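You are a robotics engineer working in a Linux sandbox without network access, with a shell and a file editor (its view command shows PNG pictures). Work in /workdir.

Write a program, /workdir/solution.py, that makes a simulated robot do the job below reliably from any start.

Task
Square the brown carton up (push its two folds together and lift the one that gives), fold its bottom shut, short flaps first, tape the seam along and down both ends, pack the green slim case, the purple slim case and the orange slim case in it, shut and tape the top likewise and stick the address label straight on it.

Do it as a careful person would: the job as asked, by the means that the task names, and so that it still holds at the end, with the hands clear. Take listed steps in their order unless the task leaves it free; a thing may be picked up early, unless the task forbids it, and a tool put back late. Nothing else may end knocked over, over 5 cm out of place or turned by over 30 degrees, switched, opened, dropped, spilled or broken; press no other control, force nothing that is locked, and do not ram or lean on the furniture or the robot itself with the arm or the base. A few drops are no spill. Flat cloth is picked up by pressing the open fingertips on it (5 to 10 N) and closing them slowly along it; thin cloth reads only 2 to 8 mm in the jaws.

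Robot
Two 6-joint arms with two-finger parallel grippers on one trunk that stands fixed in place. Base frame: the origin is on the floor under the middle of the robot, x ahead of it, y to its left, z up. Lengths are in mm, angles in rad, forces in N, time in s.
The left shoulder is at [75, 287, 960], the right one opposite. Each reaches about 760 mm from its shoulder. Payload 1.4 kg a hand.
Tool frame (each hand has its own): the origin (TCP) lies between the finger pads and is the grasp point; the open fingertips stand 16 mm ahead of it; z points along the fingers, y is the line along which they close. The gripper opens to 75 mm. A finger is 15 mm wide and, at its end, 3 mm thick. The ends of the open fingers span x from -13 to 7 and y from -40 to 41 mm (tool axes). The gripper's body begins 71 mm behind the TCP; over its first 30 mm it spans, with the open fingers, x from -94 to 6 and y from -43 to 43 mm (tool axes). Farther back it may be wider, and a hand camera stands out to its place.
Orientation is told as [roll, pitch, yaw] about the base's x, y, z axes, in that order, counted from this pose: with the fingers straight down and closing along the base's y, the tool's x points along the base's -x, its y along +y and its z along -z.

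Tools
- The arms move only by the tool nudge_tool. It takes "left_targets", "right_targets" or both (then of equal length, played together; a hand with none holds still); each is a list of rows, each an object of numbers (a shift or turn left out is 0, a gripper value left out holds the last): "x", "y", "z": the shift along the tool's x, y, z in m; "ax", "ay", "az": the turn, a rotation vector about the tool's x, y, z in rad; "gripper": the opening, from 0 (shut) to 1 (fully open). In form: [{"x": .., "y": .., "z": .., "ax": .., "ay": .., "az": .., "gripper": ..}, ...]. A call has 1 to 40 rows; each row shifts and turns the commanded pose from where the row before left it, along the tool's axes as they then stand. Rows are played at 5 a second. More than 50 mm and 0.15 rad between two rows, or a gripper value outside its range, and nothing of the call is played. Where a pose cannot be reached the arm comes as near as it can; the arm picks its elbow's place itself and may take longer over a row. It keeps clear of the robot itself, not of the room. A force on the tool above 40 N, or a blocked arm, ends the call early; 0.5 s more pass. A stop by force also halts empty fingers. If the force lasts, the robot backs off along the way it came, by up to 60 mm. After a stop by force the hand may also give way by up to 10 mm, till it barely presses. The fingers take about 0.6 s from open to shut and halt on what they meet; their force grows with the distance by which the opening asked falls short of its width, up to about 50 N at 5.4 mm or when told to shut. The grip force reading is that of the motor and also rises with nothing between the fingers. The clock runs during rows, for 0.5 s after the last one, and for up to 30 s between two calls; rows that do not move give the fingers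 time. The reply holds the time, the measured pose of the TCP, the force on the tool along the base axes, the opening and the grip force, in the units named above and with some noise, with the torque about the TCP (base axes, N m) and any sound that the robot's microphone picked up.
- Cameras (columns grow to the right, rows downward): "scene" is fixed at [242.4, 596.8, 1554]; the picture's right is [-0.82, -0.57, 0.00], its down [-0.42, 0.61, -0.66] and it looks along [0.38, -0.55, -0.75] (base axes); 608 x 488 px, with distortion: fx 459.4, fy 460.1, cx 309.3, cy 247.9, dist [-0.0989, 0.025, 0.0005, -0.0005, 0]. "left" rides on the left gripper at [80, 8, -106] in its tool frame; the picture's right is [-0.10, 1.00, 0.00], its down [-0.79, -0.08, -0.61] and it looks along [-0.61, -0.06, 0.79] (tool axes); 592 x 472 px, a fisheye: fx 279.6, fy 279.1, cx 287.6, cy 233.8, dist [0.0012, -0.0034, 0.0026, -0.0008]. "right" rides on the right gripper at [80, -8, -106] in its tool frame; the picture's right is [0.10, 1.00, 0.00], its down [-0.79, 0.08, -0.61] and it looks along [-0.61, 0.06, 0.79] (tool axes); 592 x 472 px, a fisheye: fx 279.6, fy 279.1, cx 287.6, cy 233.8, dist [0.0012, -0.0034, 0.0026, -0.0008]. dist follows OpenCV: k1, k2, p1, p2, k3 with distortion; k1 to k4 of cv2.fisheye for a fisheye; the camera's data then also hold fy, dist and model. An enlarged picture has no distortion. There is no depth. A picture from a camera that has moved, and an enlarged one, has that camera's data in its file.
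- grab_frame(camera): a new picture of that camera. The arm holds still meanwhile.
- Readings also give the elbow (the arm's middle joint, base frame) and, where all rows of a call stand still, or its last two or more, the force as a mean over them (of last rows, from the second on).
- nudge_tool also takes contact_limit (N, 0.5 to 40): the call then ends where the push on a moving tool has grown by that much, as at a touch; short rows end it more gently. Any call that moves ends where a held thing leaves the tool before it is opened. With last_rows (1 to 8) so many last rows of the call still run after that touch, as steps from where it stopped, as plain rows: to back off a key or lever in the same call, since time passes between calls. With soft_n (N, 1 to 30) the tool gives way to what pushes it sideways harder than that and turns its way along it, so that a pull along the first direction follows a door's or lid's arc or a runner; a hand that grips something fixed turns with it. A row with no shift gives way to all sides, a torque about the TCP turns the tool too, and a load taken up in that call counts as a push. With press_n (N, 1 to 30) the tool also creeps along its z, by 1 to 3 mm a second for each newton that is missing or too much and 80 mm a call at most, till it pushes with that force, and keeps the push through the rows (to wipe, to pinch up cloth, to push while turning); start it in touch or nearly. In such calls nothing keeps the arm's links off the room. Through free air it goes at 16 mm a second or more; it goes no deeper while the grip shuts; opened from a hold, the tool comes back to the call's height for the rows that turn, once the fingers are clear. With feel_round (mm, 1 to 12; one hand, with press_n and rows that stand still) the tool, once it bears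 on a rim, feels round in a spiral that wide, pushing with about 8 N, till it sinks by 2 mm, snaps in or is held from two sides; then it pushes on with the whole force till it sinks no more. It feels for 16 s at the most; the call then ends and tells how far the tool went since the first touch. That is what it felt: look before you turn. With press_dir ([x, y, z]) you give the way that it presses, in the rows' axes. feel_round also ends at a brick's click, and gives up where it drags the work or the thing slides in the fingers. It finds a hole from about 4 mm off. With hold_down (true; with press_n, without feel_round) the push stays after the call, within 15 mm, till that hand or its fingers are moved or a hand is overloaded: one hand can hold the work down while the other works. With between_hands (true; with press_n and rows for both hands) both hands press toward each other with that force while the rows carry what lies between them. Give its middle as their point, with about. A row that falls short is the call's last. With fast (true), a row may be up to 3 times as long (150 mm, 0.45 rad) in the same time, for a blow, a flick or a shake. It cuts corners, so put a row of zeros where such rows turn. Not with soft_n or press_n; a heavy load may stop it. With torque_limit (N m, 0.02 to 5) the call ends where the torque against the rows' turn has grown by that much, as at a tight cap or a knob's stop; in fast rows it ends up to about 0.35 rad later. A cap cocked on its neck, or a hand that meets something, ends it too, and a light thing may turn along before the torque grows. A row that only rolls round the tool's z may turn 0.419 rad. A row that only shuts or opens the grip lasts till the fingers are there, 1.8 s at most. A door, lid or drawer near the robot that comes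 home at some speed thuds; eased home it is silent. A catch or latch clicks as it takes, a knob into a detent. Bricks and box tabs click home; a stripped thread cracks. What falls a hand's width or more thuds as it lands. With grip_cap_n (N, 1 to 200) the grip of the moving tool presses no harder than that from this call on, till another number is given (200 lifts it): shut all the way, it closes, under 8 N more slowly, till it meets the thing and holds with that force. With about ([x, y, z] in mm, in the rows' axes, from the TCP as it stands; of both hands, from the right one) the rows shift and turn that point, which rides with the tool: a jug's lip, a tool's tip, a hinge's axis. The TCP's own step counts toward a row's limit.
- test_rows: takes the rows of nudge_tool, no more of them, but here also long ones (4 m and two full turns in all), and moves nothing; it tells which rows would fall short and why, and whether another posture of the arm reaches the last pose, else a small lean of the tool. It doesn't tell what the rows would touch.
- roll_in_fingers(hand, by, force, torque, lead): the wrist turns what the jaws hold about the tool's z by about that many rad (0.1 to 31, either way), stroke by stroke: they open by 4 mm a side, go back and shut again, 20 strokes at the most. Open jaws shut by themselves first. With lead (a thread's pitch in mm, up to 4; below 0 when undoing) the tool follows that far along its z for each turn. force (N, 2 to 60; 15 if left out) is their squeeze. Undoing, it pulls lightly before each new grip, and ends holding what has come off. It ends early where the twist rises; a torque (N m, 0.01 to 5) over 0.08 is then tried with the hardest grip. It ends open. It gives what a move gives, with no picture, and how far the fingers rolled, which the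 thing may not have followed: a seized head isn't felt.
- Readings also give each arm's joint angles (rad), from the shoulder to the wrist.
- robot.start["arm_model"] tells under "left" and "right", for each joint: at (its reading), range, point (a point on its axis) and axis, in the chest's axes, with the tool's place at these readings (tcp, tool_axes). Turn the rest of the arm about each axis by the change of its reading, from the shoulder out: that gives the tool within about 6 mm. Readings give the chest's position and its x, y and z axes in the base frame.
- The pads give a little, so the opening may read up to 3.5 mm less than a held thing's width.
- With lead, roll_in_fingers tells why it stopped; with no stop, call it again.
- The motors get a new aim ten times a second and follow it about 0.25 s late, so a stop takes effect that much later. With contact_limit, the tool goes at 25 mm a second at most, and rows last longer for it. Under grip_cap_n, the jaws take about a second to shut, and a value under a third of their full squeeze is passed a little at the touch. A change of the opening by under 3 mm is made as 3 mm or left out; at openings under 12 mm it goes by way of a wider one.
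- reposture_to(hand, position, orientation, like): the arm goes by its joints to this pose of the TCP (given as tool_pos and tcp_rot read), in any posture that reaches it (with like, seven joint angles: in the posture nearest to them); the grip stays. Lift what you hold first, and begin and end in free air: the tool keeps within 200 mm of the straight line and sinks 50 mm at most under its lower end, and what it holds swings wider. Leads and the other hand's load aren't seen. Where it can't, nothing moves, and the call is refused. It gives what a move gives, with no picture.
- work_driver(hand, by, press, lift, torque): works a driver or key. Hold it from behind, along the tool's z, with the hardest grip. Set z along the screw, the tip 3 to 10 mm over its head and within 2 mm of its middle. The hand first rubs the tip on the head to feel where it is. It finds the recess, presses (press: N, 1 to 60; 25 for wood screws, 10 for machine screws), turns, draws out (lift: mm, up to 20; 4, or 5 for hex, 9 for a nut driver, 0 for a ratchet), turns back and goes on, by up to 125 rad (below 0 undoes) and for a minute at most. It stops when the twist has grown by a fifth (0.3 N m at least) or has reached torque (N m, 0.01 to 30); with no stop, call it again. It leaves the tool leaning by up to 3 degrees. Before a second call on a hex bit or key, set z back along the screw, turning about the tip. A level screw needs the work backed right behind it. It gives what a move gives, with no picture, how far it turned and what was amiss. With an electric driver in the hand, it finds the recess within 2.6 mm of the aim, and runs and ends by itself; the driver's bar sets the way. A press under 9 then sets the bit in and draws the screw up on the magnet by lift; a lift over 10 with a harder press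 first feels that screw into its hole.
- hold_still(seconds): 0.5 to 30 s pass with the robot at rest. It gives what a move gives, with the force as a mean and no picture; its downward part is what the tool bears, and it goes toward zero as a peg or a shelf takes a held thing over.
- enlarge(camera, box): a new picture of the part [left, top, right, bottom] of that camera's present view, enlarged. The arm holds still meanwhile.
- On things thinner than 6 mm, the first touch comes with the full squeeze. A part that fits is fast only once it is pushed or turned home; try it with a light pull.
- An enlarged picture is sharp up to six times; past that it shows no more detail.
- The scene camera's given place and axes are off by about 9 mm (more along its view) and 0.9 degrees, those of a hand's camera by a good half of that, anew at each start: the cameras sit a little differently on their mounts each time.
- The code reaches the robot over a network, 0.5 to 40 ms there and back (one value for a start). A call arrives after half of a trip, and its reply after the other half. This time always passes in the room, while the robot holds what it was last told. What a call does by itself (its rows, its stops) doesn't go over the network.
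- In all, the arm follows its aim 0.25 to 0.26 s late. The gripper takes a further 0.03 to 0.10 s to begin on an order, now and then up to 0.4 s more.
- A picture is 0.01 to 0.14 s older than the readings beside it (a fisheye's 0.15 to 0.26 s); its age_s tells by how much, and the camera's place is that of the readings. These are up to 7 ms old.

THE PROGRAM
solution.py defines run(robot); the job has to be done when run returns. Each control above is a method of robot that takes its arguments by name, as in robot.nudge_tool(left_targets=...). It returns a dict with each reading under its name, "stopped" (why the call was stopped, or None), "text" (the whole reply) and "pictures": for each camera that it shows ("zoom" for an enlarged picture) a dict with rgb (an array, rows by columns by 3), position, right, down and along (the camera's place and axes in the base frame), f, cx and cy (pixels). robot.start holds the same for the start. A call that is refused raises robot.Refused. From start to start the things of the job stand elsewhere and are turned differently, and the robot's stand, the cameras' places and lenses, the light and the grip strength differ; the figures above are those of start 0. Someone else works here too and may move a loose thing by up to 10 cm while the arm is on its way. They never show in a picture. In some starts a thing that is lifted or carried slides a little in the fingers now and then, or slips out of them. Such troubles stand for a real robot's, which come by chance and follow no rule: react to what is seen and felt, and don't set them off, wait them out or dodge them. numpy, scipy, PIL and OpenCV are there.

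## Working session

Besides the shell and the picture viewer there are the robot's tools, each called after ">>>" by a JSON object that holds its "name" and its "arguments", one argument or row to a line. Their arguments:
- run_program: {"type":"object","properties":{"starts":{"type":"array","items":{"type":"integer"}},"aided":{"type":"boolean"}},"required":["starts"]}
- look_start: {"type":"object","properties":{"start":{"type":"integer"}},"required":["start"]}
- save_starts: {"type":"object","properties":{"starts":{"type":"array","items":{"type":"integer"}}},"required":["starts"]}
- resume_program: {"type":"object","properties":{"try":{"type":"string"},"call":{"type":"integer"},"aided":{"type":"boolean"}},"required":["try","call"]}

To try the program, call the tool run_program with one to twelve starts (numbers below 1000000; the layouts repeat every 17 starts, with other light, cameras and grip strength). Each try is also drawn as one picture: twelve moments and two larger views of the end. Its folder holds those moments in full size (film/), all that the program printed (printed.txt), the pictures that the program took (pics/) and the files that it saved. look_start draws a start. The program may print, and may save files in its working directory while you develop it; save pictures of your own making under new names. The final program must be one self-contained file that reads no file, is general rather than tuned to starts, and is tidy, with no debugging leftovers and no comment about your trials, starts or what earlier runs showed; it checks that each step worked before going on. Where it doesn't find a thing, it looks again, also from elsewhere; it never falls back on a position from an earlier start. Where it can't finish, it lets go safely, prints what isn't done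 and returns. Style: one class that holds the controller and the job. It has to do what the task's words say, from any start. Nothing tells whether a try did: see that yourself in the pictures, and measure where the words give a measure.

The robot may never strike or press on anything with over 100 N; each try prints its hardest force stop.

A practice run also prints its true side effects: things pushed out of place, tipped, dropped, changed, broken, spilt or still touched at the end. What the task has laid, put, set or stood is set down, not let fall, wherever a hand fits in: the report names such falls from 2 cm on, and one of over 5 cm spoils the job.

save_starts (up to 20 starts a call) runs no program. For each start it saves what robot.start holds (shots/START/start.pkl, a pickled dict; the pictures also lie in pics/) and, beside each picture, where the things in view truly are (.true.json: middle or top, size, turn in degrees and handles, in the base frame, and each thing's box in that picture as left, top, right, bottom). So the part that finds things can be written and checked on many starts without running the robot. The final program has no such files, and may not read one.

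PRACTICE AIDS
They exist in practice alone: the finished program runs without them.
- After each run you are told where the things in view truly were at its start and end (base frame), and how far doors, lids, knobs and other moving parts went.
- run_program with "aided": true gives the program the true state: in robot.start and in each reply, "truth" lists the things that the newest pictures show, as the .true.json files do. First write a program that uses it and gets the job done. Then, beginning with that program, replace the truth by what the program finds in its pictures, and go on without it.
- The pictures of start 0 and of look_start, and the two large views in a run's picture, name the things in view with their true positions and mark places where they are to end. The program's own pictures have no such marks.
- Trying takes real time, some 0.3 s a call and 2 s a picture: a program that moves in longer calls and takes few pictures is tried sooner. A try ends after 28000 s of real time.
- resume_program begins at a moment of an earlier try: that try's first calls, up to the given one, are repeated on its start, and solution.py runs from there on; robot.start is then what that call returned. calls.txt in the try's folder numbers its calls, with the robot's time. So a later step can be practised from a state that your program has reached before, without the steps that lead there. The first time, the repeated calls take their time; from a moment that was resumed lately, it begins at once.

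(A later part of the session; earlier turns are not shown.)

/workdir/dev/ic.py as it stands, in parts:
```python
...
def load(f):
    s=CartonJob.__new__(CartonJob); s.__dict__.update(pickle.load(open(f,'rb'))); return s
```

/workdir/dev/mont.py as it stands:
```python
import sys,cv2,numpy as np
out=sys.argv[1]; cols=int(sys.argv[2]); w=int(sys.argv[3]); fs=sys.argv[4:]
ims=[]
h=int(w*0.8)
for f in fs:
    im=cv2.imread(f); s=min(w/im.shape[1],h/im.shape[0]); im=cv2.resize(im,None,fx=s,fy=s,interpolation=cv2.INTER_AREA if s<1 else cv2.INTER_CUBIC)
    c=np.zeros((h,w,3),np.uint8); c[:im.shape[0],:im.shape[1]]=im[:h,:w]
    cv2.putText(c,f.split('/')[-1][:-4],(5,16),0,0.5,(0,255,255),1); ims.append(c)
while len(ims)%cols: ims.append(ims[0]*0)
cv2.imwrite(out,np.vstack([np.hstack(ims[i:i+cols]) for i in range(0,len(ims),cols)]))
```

```bash
cd /workdir; sed -n 150,260p src/6_open.py; cat src/2_shapes.py
```

```text
        return self.places['tube']

    def lies_open(self, lower):
        """Whether the carton lies on a short wall, with its far flaps at this angle."""
        x, y, _, angle = self.places.get('carton', self.places['tube'])[:4]
        guesses = [vec(x + ahead, y, self.table, angle, lower, 0, 0, 0) for ahead in (0, 80)]
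        place = self.match(tube_shape, guesses, TUBE_STEPS, self.looks())
        if place is not None:
            self.places['tube'] = place
        return place is not None

    def stand_up(self):
        """Takes the lying carton by the long flaps that face the robot and raises them in two strokes."""
        lower = self.places['tube'][4]
        middle = 52.3 if lower else 136.5

        def start(place):
            foot, ahead, across = axes_of(place)
            return vec(*(foot - 127 * ahead + 168 * sin(place[5]) * across)[:2], place[3])

        def ends(x, y, angle, raised, pitch, up=0., back=0., wide=0., grip=None):
            """Both hands at the long flaps' ends, the carton being raised from lying (0) to standing (90)."""
            end, ahead, across = axes_of((x, y, self.table + up + (middle + 126) * sin(raised) + 168 * cos(raised), angle))
            end -= back * (ahead * cos(raised) - UP * sin(raised))
            return {hand: Aim(end + SIDE[hand] * across * (86 + wide - 76 * sin(bent) * (1 - raised / 90)),
                              turn(UP, 6 * (hand == 'right')) @ leaned(-ahead, (pitch - 90) * ahead), ZERO, grip=grip)
                    for hand, bent in zip(HANDS, self.places['tube'][6:])}

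        first = start(self.come_to(self.find_tube, lambda found: ends(*start(found), 0, 62, 75, 32, 15, 44)))
        last = vec(self.work[0] + 45, max(self.work[1], 60), 6)
        half = vec(first[0] + 27, first[1], first[2] / 2)
        self.together(ends(*first, 0, 31, back=31))
        self.settle(*HANDS, within=2.5)
        self.together(ends(*first, 0, 31), step=12)
        self.grip_flaps(*HANDS)
        self.together(*(ends(*(first + share * (half - first)), 37 * share, 31 + 35 * share, up)
                        for share, up in ((.33, 5), (.67, 8), (1, 0))), step=15)
        for hand in HANDS:
            self.grip([hand], 16)
            self.go(hand, ends(*half, 37, 8)[hand])
            self.grip_flaps(hand)
        self.together(*(ends(*(half + share * (last - half)), 37 + 53 * share, 8 + 51 * share, up)
                        for share, up in ((.33, 10), (.67, 12), (1, 12), (1, -2))), step=15)
        self.grip(HANDS, 40)
        self.together(ends(*last, 90, 48, back=50))
        self.park(*HANDS)
        self.places['carton'] = vec(last[0] - 55, last[1] - 6, self.table + middle, last[2], lower, 0, 0, 0, 0)

    def set_up(self):
        if 'tube' not in self.places:
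            self.drag_flat()
            self.square()
        if 'carton' not in self.places or self.lies_open(0):
            self.stand_up()
        self.find_carton()

    def grip_flaps(self, *hands):
        self.grip(hands, 0, 20)
        self.require(all(self.opening(hand) > 1 for hand in hands), 'a hand missed its flap')

    def bring(self, to, within=14):
        """Moves the standing carton to this place and heading."""
        for _ in range(4):
            place = self.find_carton()
            if length(place[:2] - to[:2]) < within and abs(place[3] - to[2]) < .3 * within:
                return
            (self.carry if max(place[7:]) < 25 else self.shove)(to)
            self.park(*HANDS)
            self.places['carton'][[0, 1, 3]] = to
        raise RuntimeError('the carton could not be set in its place')

    def carry(self, to):
        """Carries the carton by its upright long flaps, and bends them out a little so that the short ones pass."""

        def ends(place, up=0., grip=None):
            middle, u, v = axes_of(place)
            tops = {hand: middle - 15 * u + SIDE[hand] * v * (86 - 74 * sin(bent)) + UP * (50.5 + 74 * cos(bent) + up)
                    for hand, bent in zip(HANDS, place[7:])}
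            return {hand: Aim(top, leaned(-u, -35 * u + 3 * SIDE[hand] * v), ZERO, grip=grip) for hand, top in tops.items()}

        place = self.come_to(self.find_carton, lambda found: ends(found, 65, 44))
        goal = np.r_[to[:2], place[2], to[2], place[4:]]
        self.together(ends(place, 35), ends(place), step=12)
        self.grip_flaps(*HANDS)
        self.together(ends(place, 10), *(ends(place + share * (goal - place), 10) for share in (.33, .67, 1)), step=12)
        self.settle(*HANDS, within=5)
        self.together(ends(goal, -1), step=6)
        self.grip(HANDS, 40)
        upright, v = np.r_[goal[:7], 0, 0], axes_of(goal)[2]
        self.together({hand: shifted(aim, 35 * SIDE[hand] * v, force=2.5 * SIDE[hand] * v) for hand, aim in ends(upright).items()},
                      step=10, rest=3)
        self.together(ends(upright), ends(upright, 60), step=15)

    def pinched(self, place, along, height, wide=0., force=0.):
        """Both closed fingertips on the long walls of the carton at this place and heading."""
        spot, u, v = axes_of((*place[:2], self.table + height, place[2]))
        return {hand: Aim(spot + along * u + (90 + wide) * SIDE[hand] * v,
                          self.tilted(hand, v, 43, pitch) @ turn(UP, -SIDE[hand] * 10), TIP, -force * SIDE[hand] * v, 0)
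                for hand, pitch in zip(HANDS, (5, 35))}

    def shove(self, to):
        """Slides the carton between two fingertips; its folded flaps keep it square."""
        height = self.places['carton'][2] - self.table + 20
        first = self.come_to(lambda: self.find_carton()[[0, 1, 3]], lambda found: self.pinched(found, 0, height + 90, 55))
        self.together(self.pinched(first, 0, height, 30), self.pinched(first, 0, height, 10))
        self.settle(*HANDS, within=2.5)
        self.together(*(self.pinched(first + share * (to - first), 0, height, 0, 3.5) for share in (0, .33, .67, 1)), step=6, swing=2)
        self.together(self.pinched(to, 0, height), self.pinched(to, 0, height + 8, 35), self.pinched(to, 0, height + 100, 60), step=15)


def ramp(values, zero, one):
    return np.clip((values - zero) / (one - zero), 0, 1)


def table_colour(shot):
    """The commonest colourless shade on the table in this picture."""
    where = project(shot, block(np.arange(360, 640, 8), np.arange(-380, 580, 8), (TABLE,))).round().astype(int)
    where = where[((where >= 0) & (where < shot['rgb'].shape[1::-1])).all(1)]
    where = where[~hidden(shot, 5)[where[:, 1], where[:, 0]]]
    colours = np.log(cv2.blur(shot['rgb'], (3, 3))[where[:, 1], where[:, 0]] + 3.)
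    colours = colours[colours[:, 1] > np.percentile(colours[:, 1], 80) - .45]
    warmth = colours[:, 0] - colours[:, 2]
    return np.median(colours[warmth < np.percentile(warmth, 15) + .12], 0)


def likeness(shot, kind):
    """Per pixel: 1 where it has the colour of `kind`, -1 where it has not, 0 where the picture cannot tell."""
    raw = cv2.GaussianBlur(shot['rgb'].astype(np.float32), (0, 0), .8)
    red, green, blue = np.moveaxis(np.log(raw + 3) - shot['table'], 2, 0)
    a, b = red - green, green - blue
    lit = ramp(np.maximum(red, green), -1.5, -1.1)
    if kind == 'card':
        match = (2 * ramp(b, .07, .23) * ramp(a, -.05, .05) - 1) * ramp(a, .6, .5) * lit
    elif kind == 'red':
        match = 2 * ramp(a - b, .2, .45) * ramp(a, .25, .45) * ramp(b, -.25, -.15) * lit - 1
    elif kind == 'orange':
        match = 2 * ramp(a, .3, .5) * np.maximum(ramp(a - .6 * b, .1, .25), ramp(a, .56, .62)) * ramp(b, .15, .3) - 1
    elif kind == 'green':
        match = 2 * ramp(a, -.08, -.22) * ramp(green, -.1, -.3) - 1
    elif kind == 'purple':
        match = 2 * ramp(b, -.1, -.3) * ramp(a, 0, .08) - 1
    elif kind == 'dark':
        match = ramp(np.maximum(red, green), -.15, -.4)
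    else:
        brightest = np.clip(np.log(250) - shot['table'][2], .08, .32)
        white = ramp(blue, .38 * brightest, brightest) * ramp(abs(b), .25, .15)
        match = 2 * cv2.morphologyEx(white, cv2.MORPH_CLOSE, np.ones((7, 7))) - 1
    return (match * ~hidden(shot, 3) * (raw.max(2) > 6)).astype(np.float32)


def sample(shot, image, points):
    """The image's values at a grid of points in the room; 0 outside the picture."""
    ahead = (points - shot['place']) @ shot['axes'][:, 2] > .3 * np.linalg.norm(points - shot['place'], axis=-1)
    return cv2.remap(image, project(shot, points).astype(np.float32), None, cv2.INTER_LINEAR) * ahead.astype(np.float32)


def plane(centre, u, v, half_u, half_v, step):
    a, b = np.meshgrid(np.arange(-half_u, half_u + 1, step), np.arange(-half_v, half_v + 1, step))
    return centre + a[..., None] * u + b[..., None] * v


def sweep(shots, kind, size, centre, reach):
    """Middle and heading of the level rectangle near `centre` that best shows the colour, with none of it around.

    What is white has to be framed by the dark feeder as well.
    """
    maps = [likeness(shot, kind) for shot in shots]
    frames = [(kind == 'white') * likeness(shot, 'dark') / 2 - np.maximum(image, 0) for shot, image in zip(shots, maps)]
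    inner, outer = (tuple(side // 4 + rim | 1 for side in size) for rim in (0, 10))
    best = []
    for angle in range(-90, 90, 6):
        grid = plane(centre, *turn(UP, angle)[:, :2].T, reach, reach, 4)
        votes, frame = (sum(sample(shot, image, grid) for shot, image in zip(shots, images)) for images in (maps, frames))
        within, around = (cv2.boxFilter(frame, -1, box, normalize=False) for box in (inner, outer))
        score = cv2.blur(votes, inner) + (around - within) / (np.prod(outer) - np.prod(inner))
        score[(grid[..., 0] < 190) & (abs(grid[..., 1]) < 480)] = -9
        best.append((score.max(), *grid.reshape(-1, 3)[score.argmax()], angle))
    return np.array(max(best)[1:])


def window(shot, kind, centre, radius):
    """The colour's likeness as a lens without distortion would see it round `centre`, and that lens."""
    ahead = unit(centre - shot['place'])
    right = unit(cross(shot['axes'][:, 1], ahead))
    axes = np.column_stack([right, cross(ahead, right), ahead])
    distance = max(length(centre - shot['place']), .7 * radius)
    grid = plane(shot['place'] + distance * ahead, right, axes[:, 1], radius, radius, radius / 200)[:401, :401]
    return sample(shot, likeness(shot, kind), grid), shot['place'], axes, 200 * distance / radius


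def outline(view, parts):
    image, place, axes, focal = view
    mask = np.zeros(image.shape, np.uint8)
    for part in parts:
        local = (part - place) @ axes
        corners = 200 + focal * local[:, :2] / np.maximum(local[:, 2:], 20)
        cv2.fillConvexPoly(mask, cv2.convexHull((16 * corners).astype(np.int32)), 1, cv2.LINE_8, 4)
    return mask


def fit(shots, kind, shape, start, steps, radius):
    """The values near `start` for which the convex parts of shape(*values) best cover the colour in all pictures.

    Also gives the share of the shape that shows the colour, from -1 to 1, in the pictures that see it.
    """
    views = [window(shot, kind, np.vstack(shape(*start)).mean(0), radius) for shot in shots]

    def score(values):
        parts = shape(*values)
        return sum(np.vdot(view[0], outline(view, parts)) for view in views)

    values, best = np.array(start, float), score(start)
    for scale in .5 ** np.arange(6):
        for _ in range(12):
            before = values
            for step in np.diag(steps)[np.nonzero(steps)] * scale:
                for trial in (values + step, values - step):
                    if (found := score(trial)) > best + 30 * scale:
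                        values, best = trial, found
                        break
            if values is before:
                break
    masks = [outline(view, shape(*values)) for view in views]
    seen = sum(np.vdot(abs(view[0]), mask) for view, mask in zip(views, masks))
    return values, best / max(seen, .25 * max(mask.sum() for mask in masks), 1)


def lying(points, x, y, z, angle):
    """Points of a thing's own frame, for that thing at this place and heading."""
    return points @ turn(UP, angle).T + vec(x, y, z)


def axes_of(place):
    """A thing's origin, and the level directions along and across its heading."""
    return vec(*place[:3]), *turn(UP, place[3])[:, :2].T


def disc(x, y, radius, zs):
    return np.array([(x + radius * cos(t), y + radius * sin(t), z) for t in range(0, 360, 20) for z in zs])


def carton_panels(centre, u, v, w, upper=(0, 0, 0, 0), lower=(0, 0, 0, 0)):
    """Walls and flaps of the carton, whose axis is w; the flaps' angles are those at +u, -u, +v and -v."""
    panels = []
    walls = ((u, 113, v, 88, 47), (-u, 113, v, 88, 47), (v, 88, u, 113, 50.5), (-v, 88, u, 113, 50.5))
    for (out, away, along, half, high), *angles in zip(walls, upper, lower):
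        edge = centre + out * away + np.outer((-1, 1), along) * half
        hinge = centre + out * away + np.outer((-1, 1), along) * (half - 9)
        panels.append(np.vstack([edge + w * high, edge - w * high]))
        for end, angle in zip((w, -w), angles):
            panels.append(np.vstack([hinge + end * high, hinge + end * (high + 86 * cos(angle)) - out * 86 * sin(angle)]))
    return panels


def flat_shape(*place):
    return [lying(block((-135.5, 135.5), (-194, 194), (1, 10)), *place)]


def tube_shape(x, y, z, angle, lower, lean, left, right):
    """The carton lying on a short wall, open toward the robot, its long walls leaning to the left by `lean`."""
    foot, ahead, v = axes_of((x, y, z, angle))
    u = UP * cos(lean) + v * sin(lean)
    return carton_panels(foot + 113 * u, u, v, -ahead, (0, 0, left, right), (lower,) * 4)


def standing_shape(x, y, z, angle, lower, *upper):
    """The carton with its axis upright, z being the height of its walls' middle."""
    middle, u, v = axes_of((x, y, z, angle))
    return carton_panels(middle, u, v, UP, upper, (lower,) * 4)


def case_shape(*place):
    halves = (77, 18, 11), (69, 26, 11), (69, 18, 19), (73.5, 22.5, 15.5)
    return [lying(np.vstack([block((-a, a), (-b, b), (19 - c, 19 + c)) for a, b, c in halves]), *place)]


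def gun_shape(*place):
    """The tape gun's red parts, handle and hub; its origin is under the handle's middle and it heads for its roller."""
    return [lying(block((-62, 62), (-11, 11), (17, 41)), *place), lying(disc(126, 25, 37, (55, 57)), *place)]


def label_shape(*place):
    return [lying(block((-57, 57), (-38, 38), (75,)), *place)]


def held_case(along, deep, pitch):
    """A case in the fingers, in the tool's frame; its values are zero where it lies as it was meant to be gripped."""
    return case_shape(-22, 0, -22, 0)[0] @ turn(Y, pitch).T + TIP + (along, 0, deep)


def held_label(aside, along, twist):
    """The label as it droops from the fingers, in the tool's frame."""
    return block((-38, 38), (0,), (-15, 99)) @ (turn(Y, twist) @ turn(X, -9)).T + TIP + (aside, 0, along)


# Colour, shape, size and height of the patch to search for, and the radius that holds the thing.
THINGS = {'flat carton': ('card', flat_shape, (271, 386), 8, 280), 'tape gun': ('red', gun_shape, (124, 24), 35, 190),
          'address label': ('white', label_shape, (114, 76), 75, 110),
          **{colour + ' case': (colour, case_shape, (150, 50), 25, 130) for colour in ('green', 'purple', 'orange')}}
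CASES = ('green case', 'purple case', 'orange case')
# The corners of the boxes that hold each thing, in its own frame.
BOXES = {'carton': [((-114, -89, -137), (114, 89, 137))], 'parcel': [((-114, -89, -53), (114, 89, 53))],
         'flat carton': [((-136, -194, 0), (136, 194, 40))], 'address label': [((-57, -60, 0), (86, 60, 80))],
         'tape gun': [((-62, -12, 0), (70, 12, 42)), ((70, -50, 0), (245, 80, 58))],
         **dict.fromkeys(CASES, [((-77, -26, 0), (77, 26, 38))])}
OPEN, SHUT = (0, 0, 0, 0), (90, 90, 90, 90)
TUBE_STEPS, STANDING_STEPS = (30, 30, 0, 5, 0, 5, 5, 5), (20, 20, 0, 4, 0, 0, 0, 4, 4)


def room_from(points):
    """How far to the left these points reach into the part of the table that both hands can work on."""
    return points[points[:, 0] < 570, 1].max(initial=-130)


def leftover(shots, kind, parts, radius):
    """How much of the colour shows just outside these parts, as a share of what shows inside."""
    outside = inside = 0
    for shot in shots:
        view = window(shot, kind, np.vstack(parts).mean(0), radius)
        mask = outline(view, parts)
        rim = cv2.dilate(mask, np.ones((41, 41))) - cv2.dilate(mask, np.ones((7, 7)))
        outside += (view[0][rim > 0] > .5).sum()
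        inside += (view[0][mask > 0] > .5).sum()
    return outside / max(inside, 1)


def tape_shown(shots, top, u, v):
    """For the near end, the seam and the far end: how much warmer or shinier than the card beside it each seen bit is."""
    faces = (-u, -UP, (12, 26, 40)), (UP, u, range(-100, 101, 20)), (u, -UP, (12, 26, 40))
    shown = [{} for _ in faces]
    for shot in shots:
        colours = cv2.split(np.log(cv2.blur(shot['rgb'], (3, 3)) + np.float32(3)) - np.float32(shot['table']))
        free = np.float32(~hidden(shot, 3))
        for bits, (out, along, places) in zip(shown, faces):
            for place in places:
                centre = top + 113.5 * u * (out @ u) + along * place
                grids = [plane(centre + aside * v, along, v, 3, 10, 2) for aside in (0, 48, -48)]
                middle, *sides = (vec(*(np.median(sample(shot, image, grid)) for image in colours), sample(shot, free, grid).mean())
                                  for grid in grids)
                sides = [side for side in sides if side[3] > .8 and side[0] - side[2] > .15]
                if sides and middle[3] > .8 and unit(shot['place'] - centre) @ out > .2 + .4 * out[2]:
                    red, green, blue, _ = middle - np.mean(sides, 0)
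                    bits[place] = max(bits.get(place, -1), red + max(-blue, red - green))
    return [np.array(list(bits.values())) for bits in shown]


# How the fingers' sloping edge meets each flap as it folds: the flap's angle, the offset along its hinge, the edge's
# rise, swing and roll, the flap's distance from the fingertips, and the downward force.
FOLDS = {'far': ((0, -10, 11, 15, 10, 34, 9), (12, -10, 11, 15, 10, 32, 9), (45, -10, 11, 15, 10, 26, 7),
                 (75, -10, 14, 15, 10, 22, 5), (90, -10, 32, 13, 9, 22, 5), (120, -10, 47, 9, 6, 22, 5)),
         'near': ((0, -12, 12, 18, -18, 34, 9), (12, -12, 12, 18, -18, 32, 9), (45, -12, 13, 18, -18, 26, 7),
                  (70, -12, 17, 18, -18, 22, 5), (85, -12, 22, 18, -18, 22, 6), (110, -12, 22, 18, -18, 22, 10)),
         'left': ((0, 0, 13, 0, 18, 32, 11), (12, 0, 13, 0, 18, 32, 11), (30, 5, 13, 0, 15, 30, 9),
                  (50, 10, 13, 0, 12, 28, 9), (90, 20, 13, 0, 7, 24, 12)),
         'right': ((0, 60, -14, 0, 14, 22, 8), (20, 60, -14, 0, 14, 22, 9), (40, 60, -6, 0, 12, 22, 9),
                   (90, 40, 14, 0, 8, 18, 6))}
SKID, HEEL = unit((-45, 0, -49)), vec(-5, 0, 16)
# The tape gun in the left hand: its roller and its hub.
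ROLLER, HUB = vec(186.5, 34.5, 0), disc(80, -25, 37, (-31,))
# The convex parts of each held thing, in the tool's frame.
HELD = {'tape gun': [block((-108, 16), (-11, 11), (-16, 8)), np.vstack([disc(80, -25, 56, (-33, 25)), disc(186, 30, 16, (-33, 25))])],
        'address label': [held_label(0, 0, 0)], **dict.fromkeys(CASES, [block((-101, 57), (-27, 27), (-7, 33))])}
# The weight of each held thing, and its centre in the tool's frame.
WEIGHTS = {'tape gun': (4.3, vec(75, -15, 0)), **dict.fromkeys(CASES, (.6, vec(-22, 0, 12)))}
```

```bash
cd /workdir; P=runs/136_start134/pics; python3 dev/mont.py dev/a.png 3 592 $P/417_left.png $P/423_right.png $P/428_right.png $P/567_left.png $P/573_right.png $P/1151_left.png 2>&1 | tail -1;  python3 dev/mont.py dev/m0.png 4 480 $P/1392_right.png $P/1393_scene.png $P/1420_right.png $P/1421_scene.png $P/1444_right.png $P/1445_scene.png $P/1470_right.png $P/1471_scene.png $P/1488_scene.png $P/1508_right.png $P/1529_right.png $P/1530_scene.png; ls $P | grep left.png | sort -n | awk -F_ '$1>560 && $1<1170' | tr '\n' ' '; python3 - <<'E'
import pickle
d=pickle.load(open('dev/layouts.pk','rb'))
print(type(d), list(d)[:3]); print(d[15] if 15 in d else list(d.values())[0])
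E
```

```text
562_left.png 567_left.png 590_left.png 593_left.png 596_left.png 601_left.png 616_left.png 619_left.png 623_left.png 635_left.png 646_left.png 658_left.png 660_left.png 663_left.png 671_left.png 673_left.png 695_left.png 735_left.png 740_left.png 763_left.png 766_left.png 769_left.png 774_left.png 789_left.png 792_left.png 796_left.png 806_left.png 819_left.png 831_left.png 833_left.png 836_left.png 842_left.png 863_left.png 867_left.png 870_left.png 880_left.png 883_left.png 886_left.png 891_left.png 906_left.png 916_left.png 928_left.png 930_left.png 933_left.png 939_left.png 941_left.png 966_left.png 998_left.png 1003_left.png 1026_left.png 1029_left.png 1032_left.png 1037_left.png 1052_left.png 1065_left.png 1077_left.png 1079_left.png 1082_left.png 1088_left.png 1090_left.png 1115_left.png 1146_left.png 1151_left.png 1166_left.png 1169_left.png <class 'dict'> [0, 1, 2]
{'flat': [427, 157, -13], 'gun': [430, 459, 7], 'label': [625, -177, -24], 'leaf': [822, 137, -1], 'cases': [[306, -162, 82], [440, -188, 8], [641, 48, -72]]}
```

View /workdir/dev/m0.png

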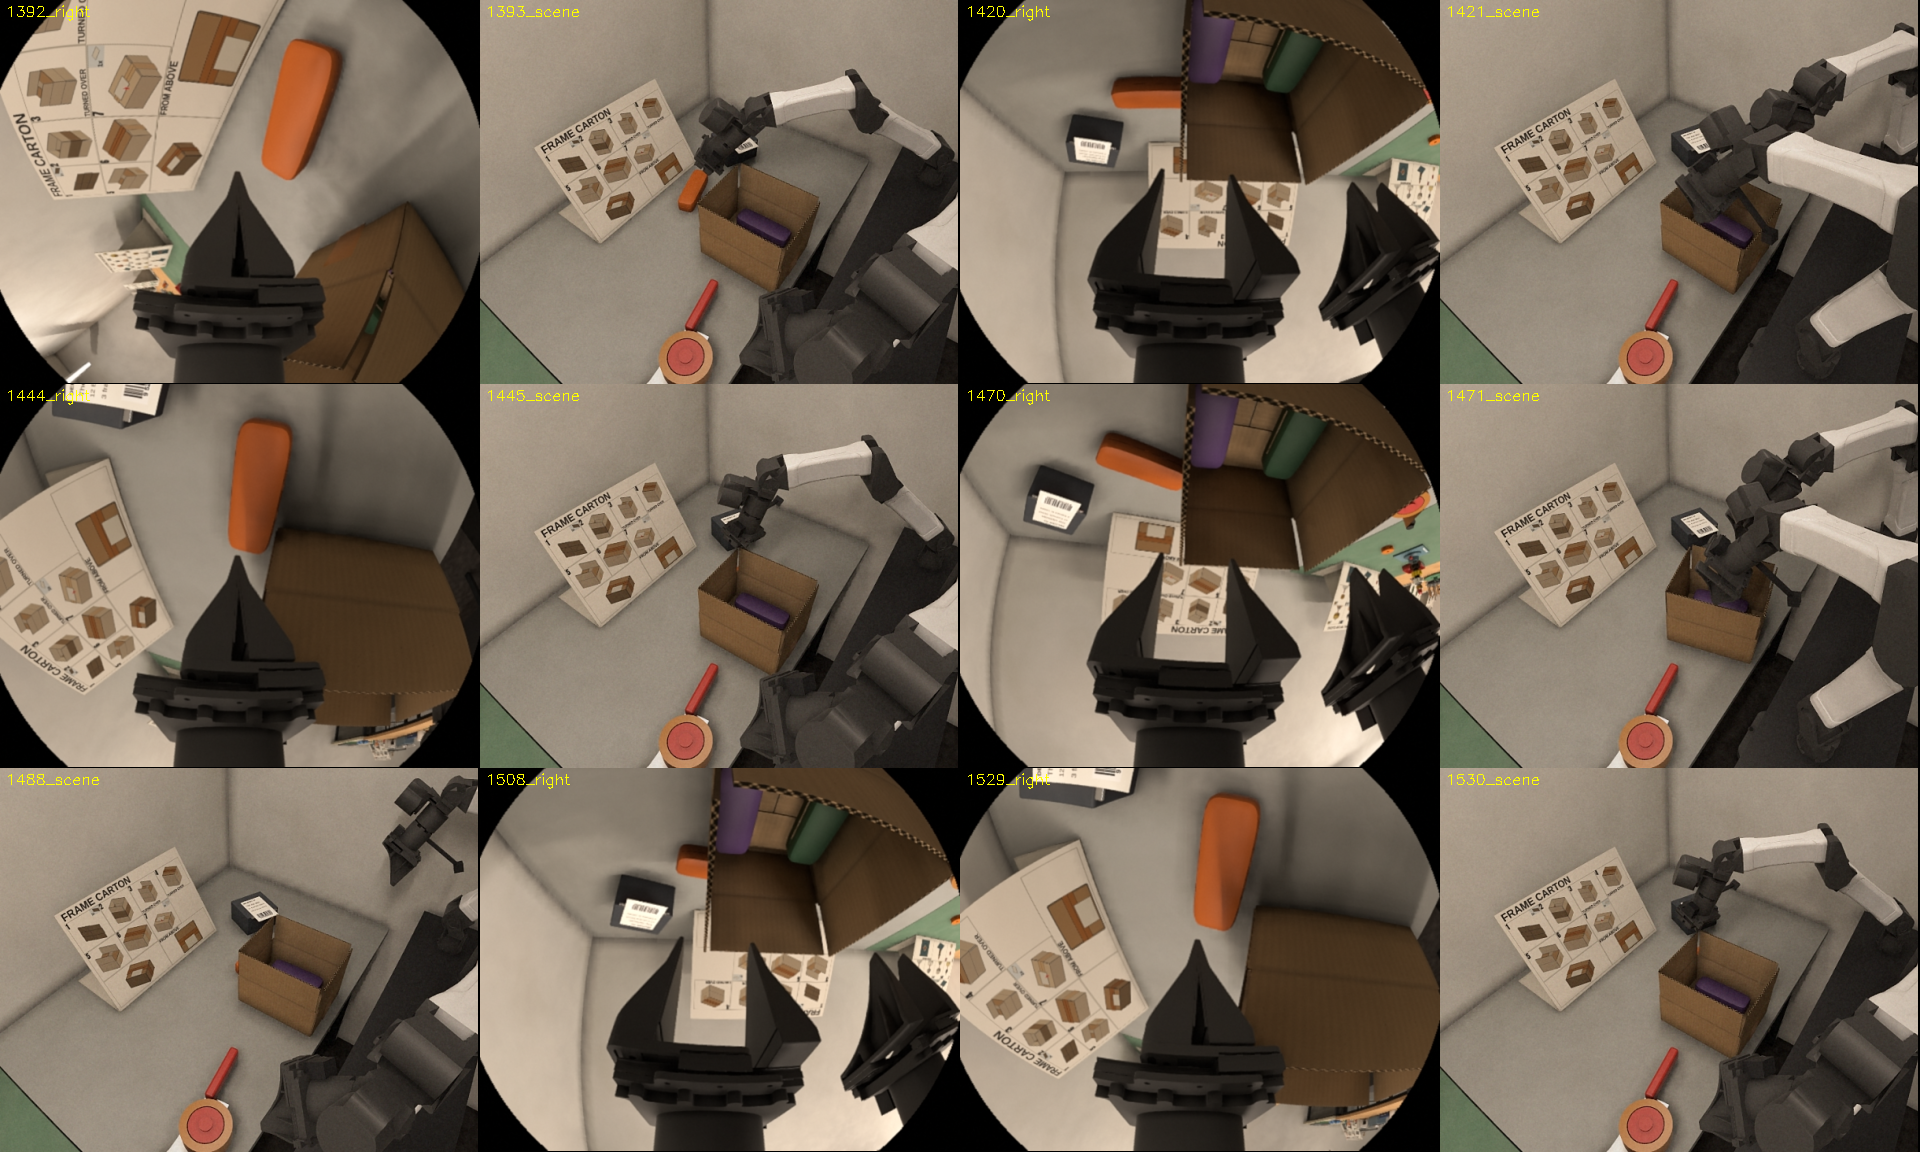

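```bash
cd /workdir; P=runs/136_start134/pics; python3 dev/mont.py dev/a.png 3 592 $P/417_left.png $P/423_right.png $P/428_right.png $P/567_left.png $P/740_left.png $P/1151_left.png; python3 - <<'E'
import pickle
d=pickle.load(open('dev/layouts.pk','rb'))
for k,v in d.items(): print(k,v)
E
```

```text
0 {'flat': [535, 150, 0], 'gun': [482, 452, 0], 'label': [705, -180, 0], 'leaf': [904, 150, 0], 'cases': [[399, -202, -61], [501, -175, -90], [604, -195, 71]]}
1 {'flat': [455, 112, 4], 'gun': [425, 398, 8], 'label': [542, -197, -29], 'leaf': [734, 108, 1], 'cases': [[240, -240, -87], [324, -247, -86], [419, -191, -74]]}
2 {'flat': [390, 143, 24], 'gun': [345, 485, -13], 'label': [542, -159, -17], 'leaf': [690, 188, 6], 'cases': [[278, -229, -87], [351, -175, -90], [428, -169, 81]]}
3 {'flat': [476, 51, 7], 'gun': [427, 348, 4], 'label': [720, -280, 2], 'leaf': [841, 68, 0], 'cases': [[365, -257, -88], [467, -264, -88], [626, -216, -81]]}
4 {'flat': [435, 150, 0], 'gun': [382, 452, 0], 'label': [605, -180, 0], 'leaf': [804, 150, 0], 'cases': [[317, -175, -90], [401, -175, -90], [485, -175, -90]]}
5 {'flat': [477, 156, -8], 'gun': [407, 469, 6], 'label': [595, -196, 34], 'leaf': [746, 139, -7], 'cases': [[329, -151, 89], [409, -195, 88], [487, -153, -88]]}
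6 {'flat': [503, 103, -7], 'gun': [359, 450, 9], 'label': [666, -165, -25], 'leaf': [785, 234, -4], 'cases': [[299, -258, 76], [405, -214, -85], [536, -206, 75]]}
7 {'flat': [421, 128, -5], 'gun': [332, 402, 0], 'label': [555, -230, 0], 'leaf': [754, 100, 0], 'cases': [[267, -225, -90], [351, -225, -90], [435, -225, -90]]}
8 {'flat': [278, 304, 14], 'gun': [-27, 533, 40], 'label': [470, 218, 14], 'leaf': [490, 528, 44], 'cases': [[320, -18, -43], [402, 20, -39], [565, 44, -6]]}
9 {'flat': [481, 80, -27], 'gun': [511, 419, 6], 'label': [727, -215, -21], 'leaf': [840, 95, 5], 'cases': [[353, -253, 84], [445, -263, -79], [582, -227, -90]]}
10 {'flat': [470, 88, -23], 'gun': [524, 414, 9], 'label': [625, -260, 7], 'leaf': [816, 94, 8], 'cases': [[377, -252, -86], [458, -203, -85], [538, -222, -88]]}
11 {'flat': [535, 149, -18], 'gun': [432, 452, 0], 'label': [655, -180, 0], 'leaf': [854, 150, 0], 'cases': [[343, -229, 73], [451, -175, -90], [535, -175, -90]]}
12 {'flat': [495, 126, 17], 'gun': [414, 454, 9], 'label': [651, -179, 40], 'leaf': [795, 239, 4], 'cases': [[318, -255, 87], [437, -316, 59], [492, -133, 26]]}
13 {'flat': [510, 146, -11], 'gun': [545, 461, 6], 'label': [626, -148, 0], 'leaf': [807, 158, -14], 'cases': [[343, -290, -83], [433, -161, -79], [541, -141, -85]]}
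14 {'flat': [455, 92, -12], 'gun': [442, 377, 7], 'label': [629, -176, 18], 'leaf': [864, 106, 0], 'cases': [[363, -171, 84], [458, -237, -85], [533, -243, -90]]}
15 {'flat': [427, 157, -13], 'gun': [430, 459, 7], 'label': [625, -177, -24], 'leaf': [822, 137, -1], 'cases': [[306, -162, 82], [440, -188, 8], [641, 48, -72]]}
16 {'flat': [485, 100, 0], 'gun': [432, 402, 0], 'label': [655, -230, 0], 'leaf': [854, 100, 0], 'cases': [[367, -225, -90], [451, -225, -90], [535, -225, -90]]}
```

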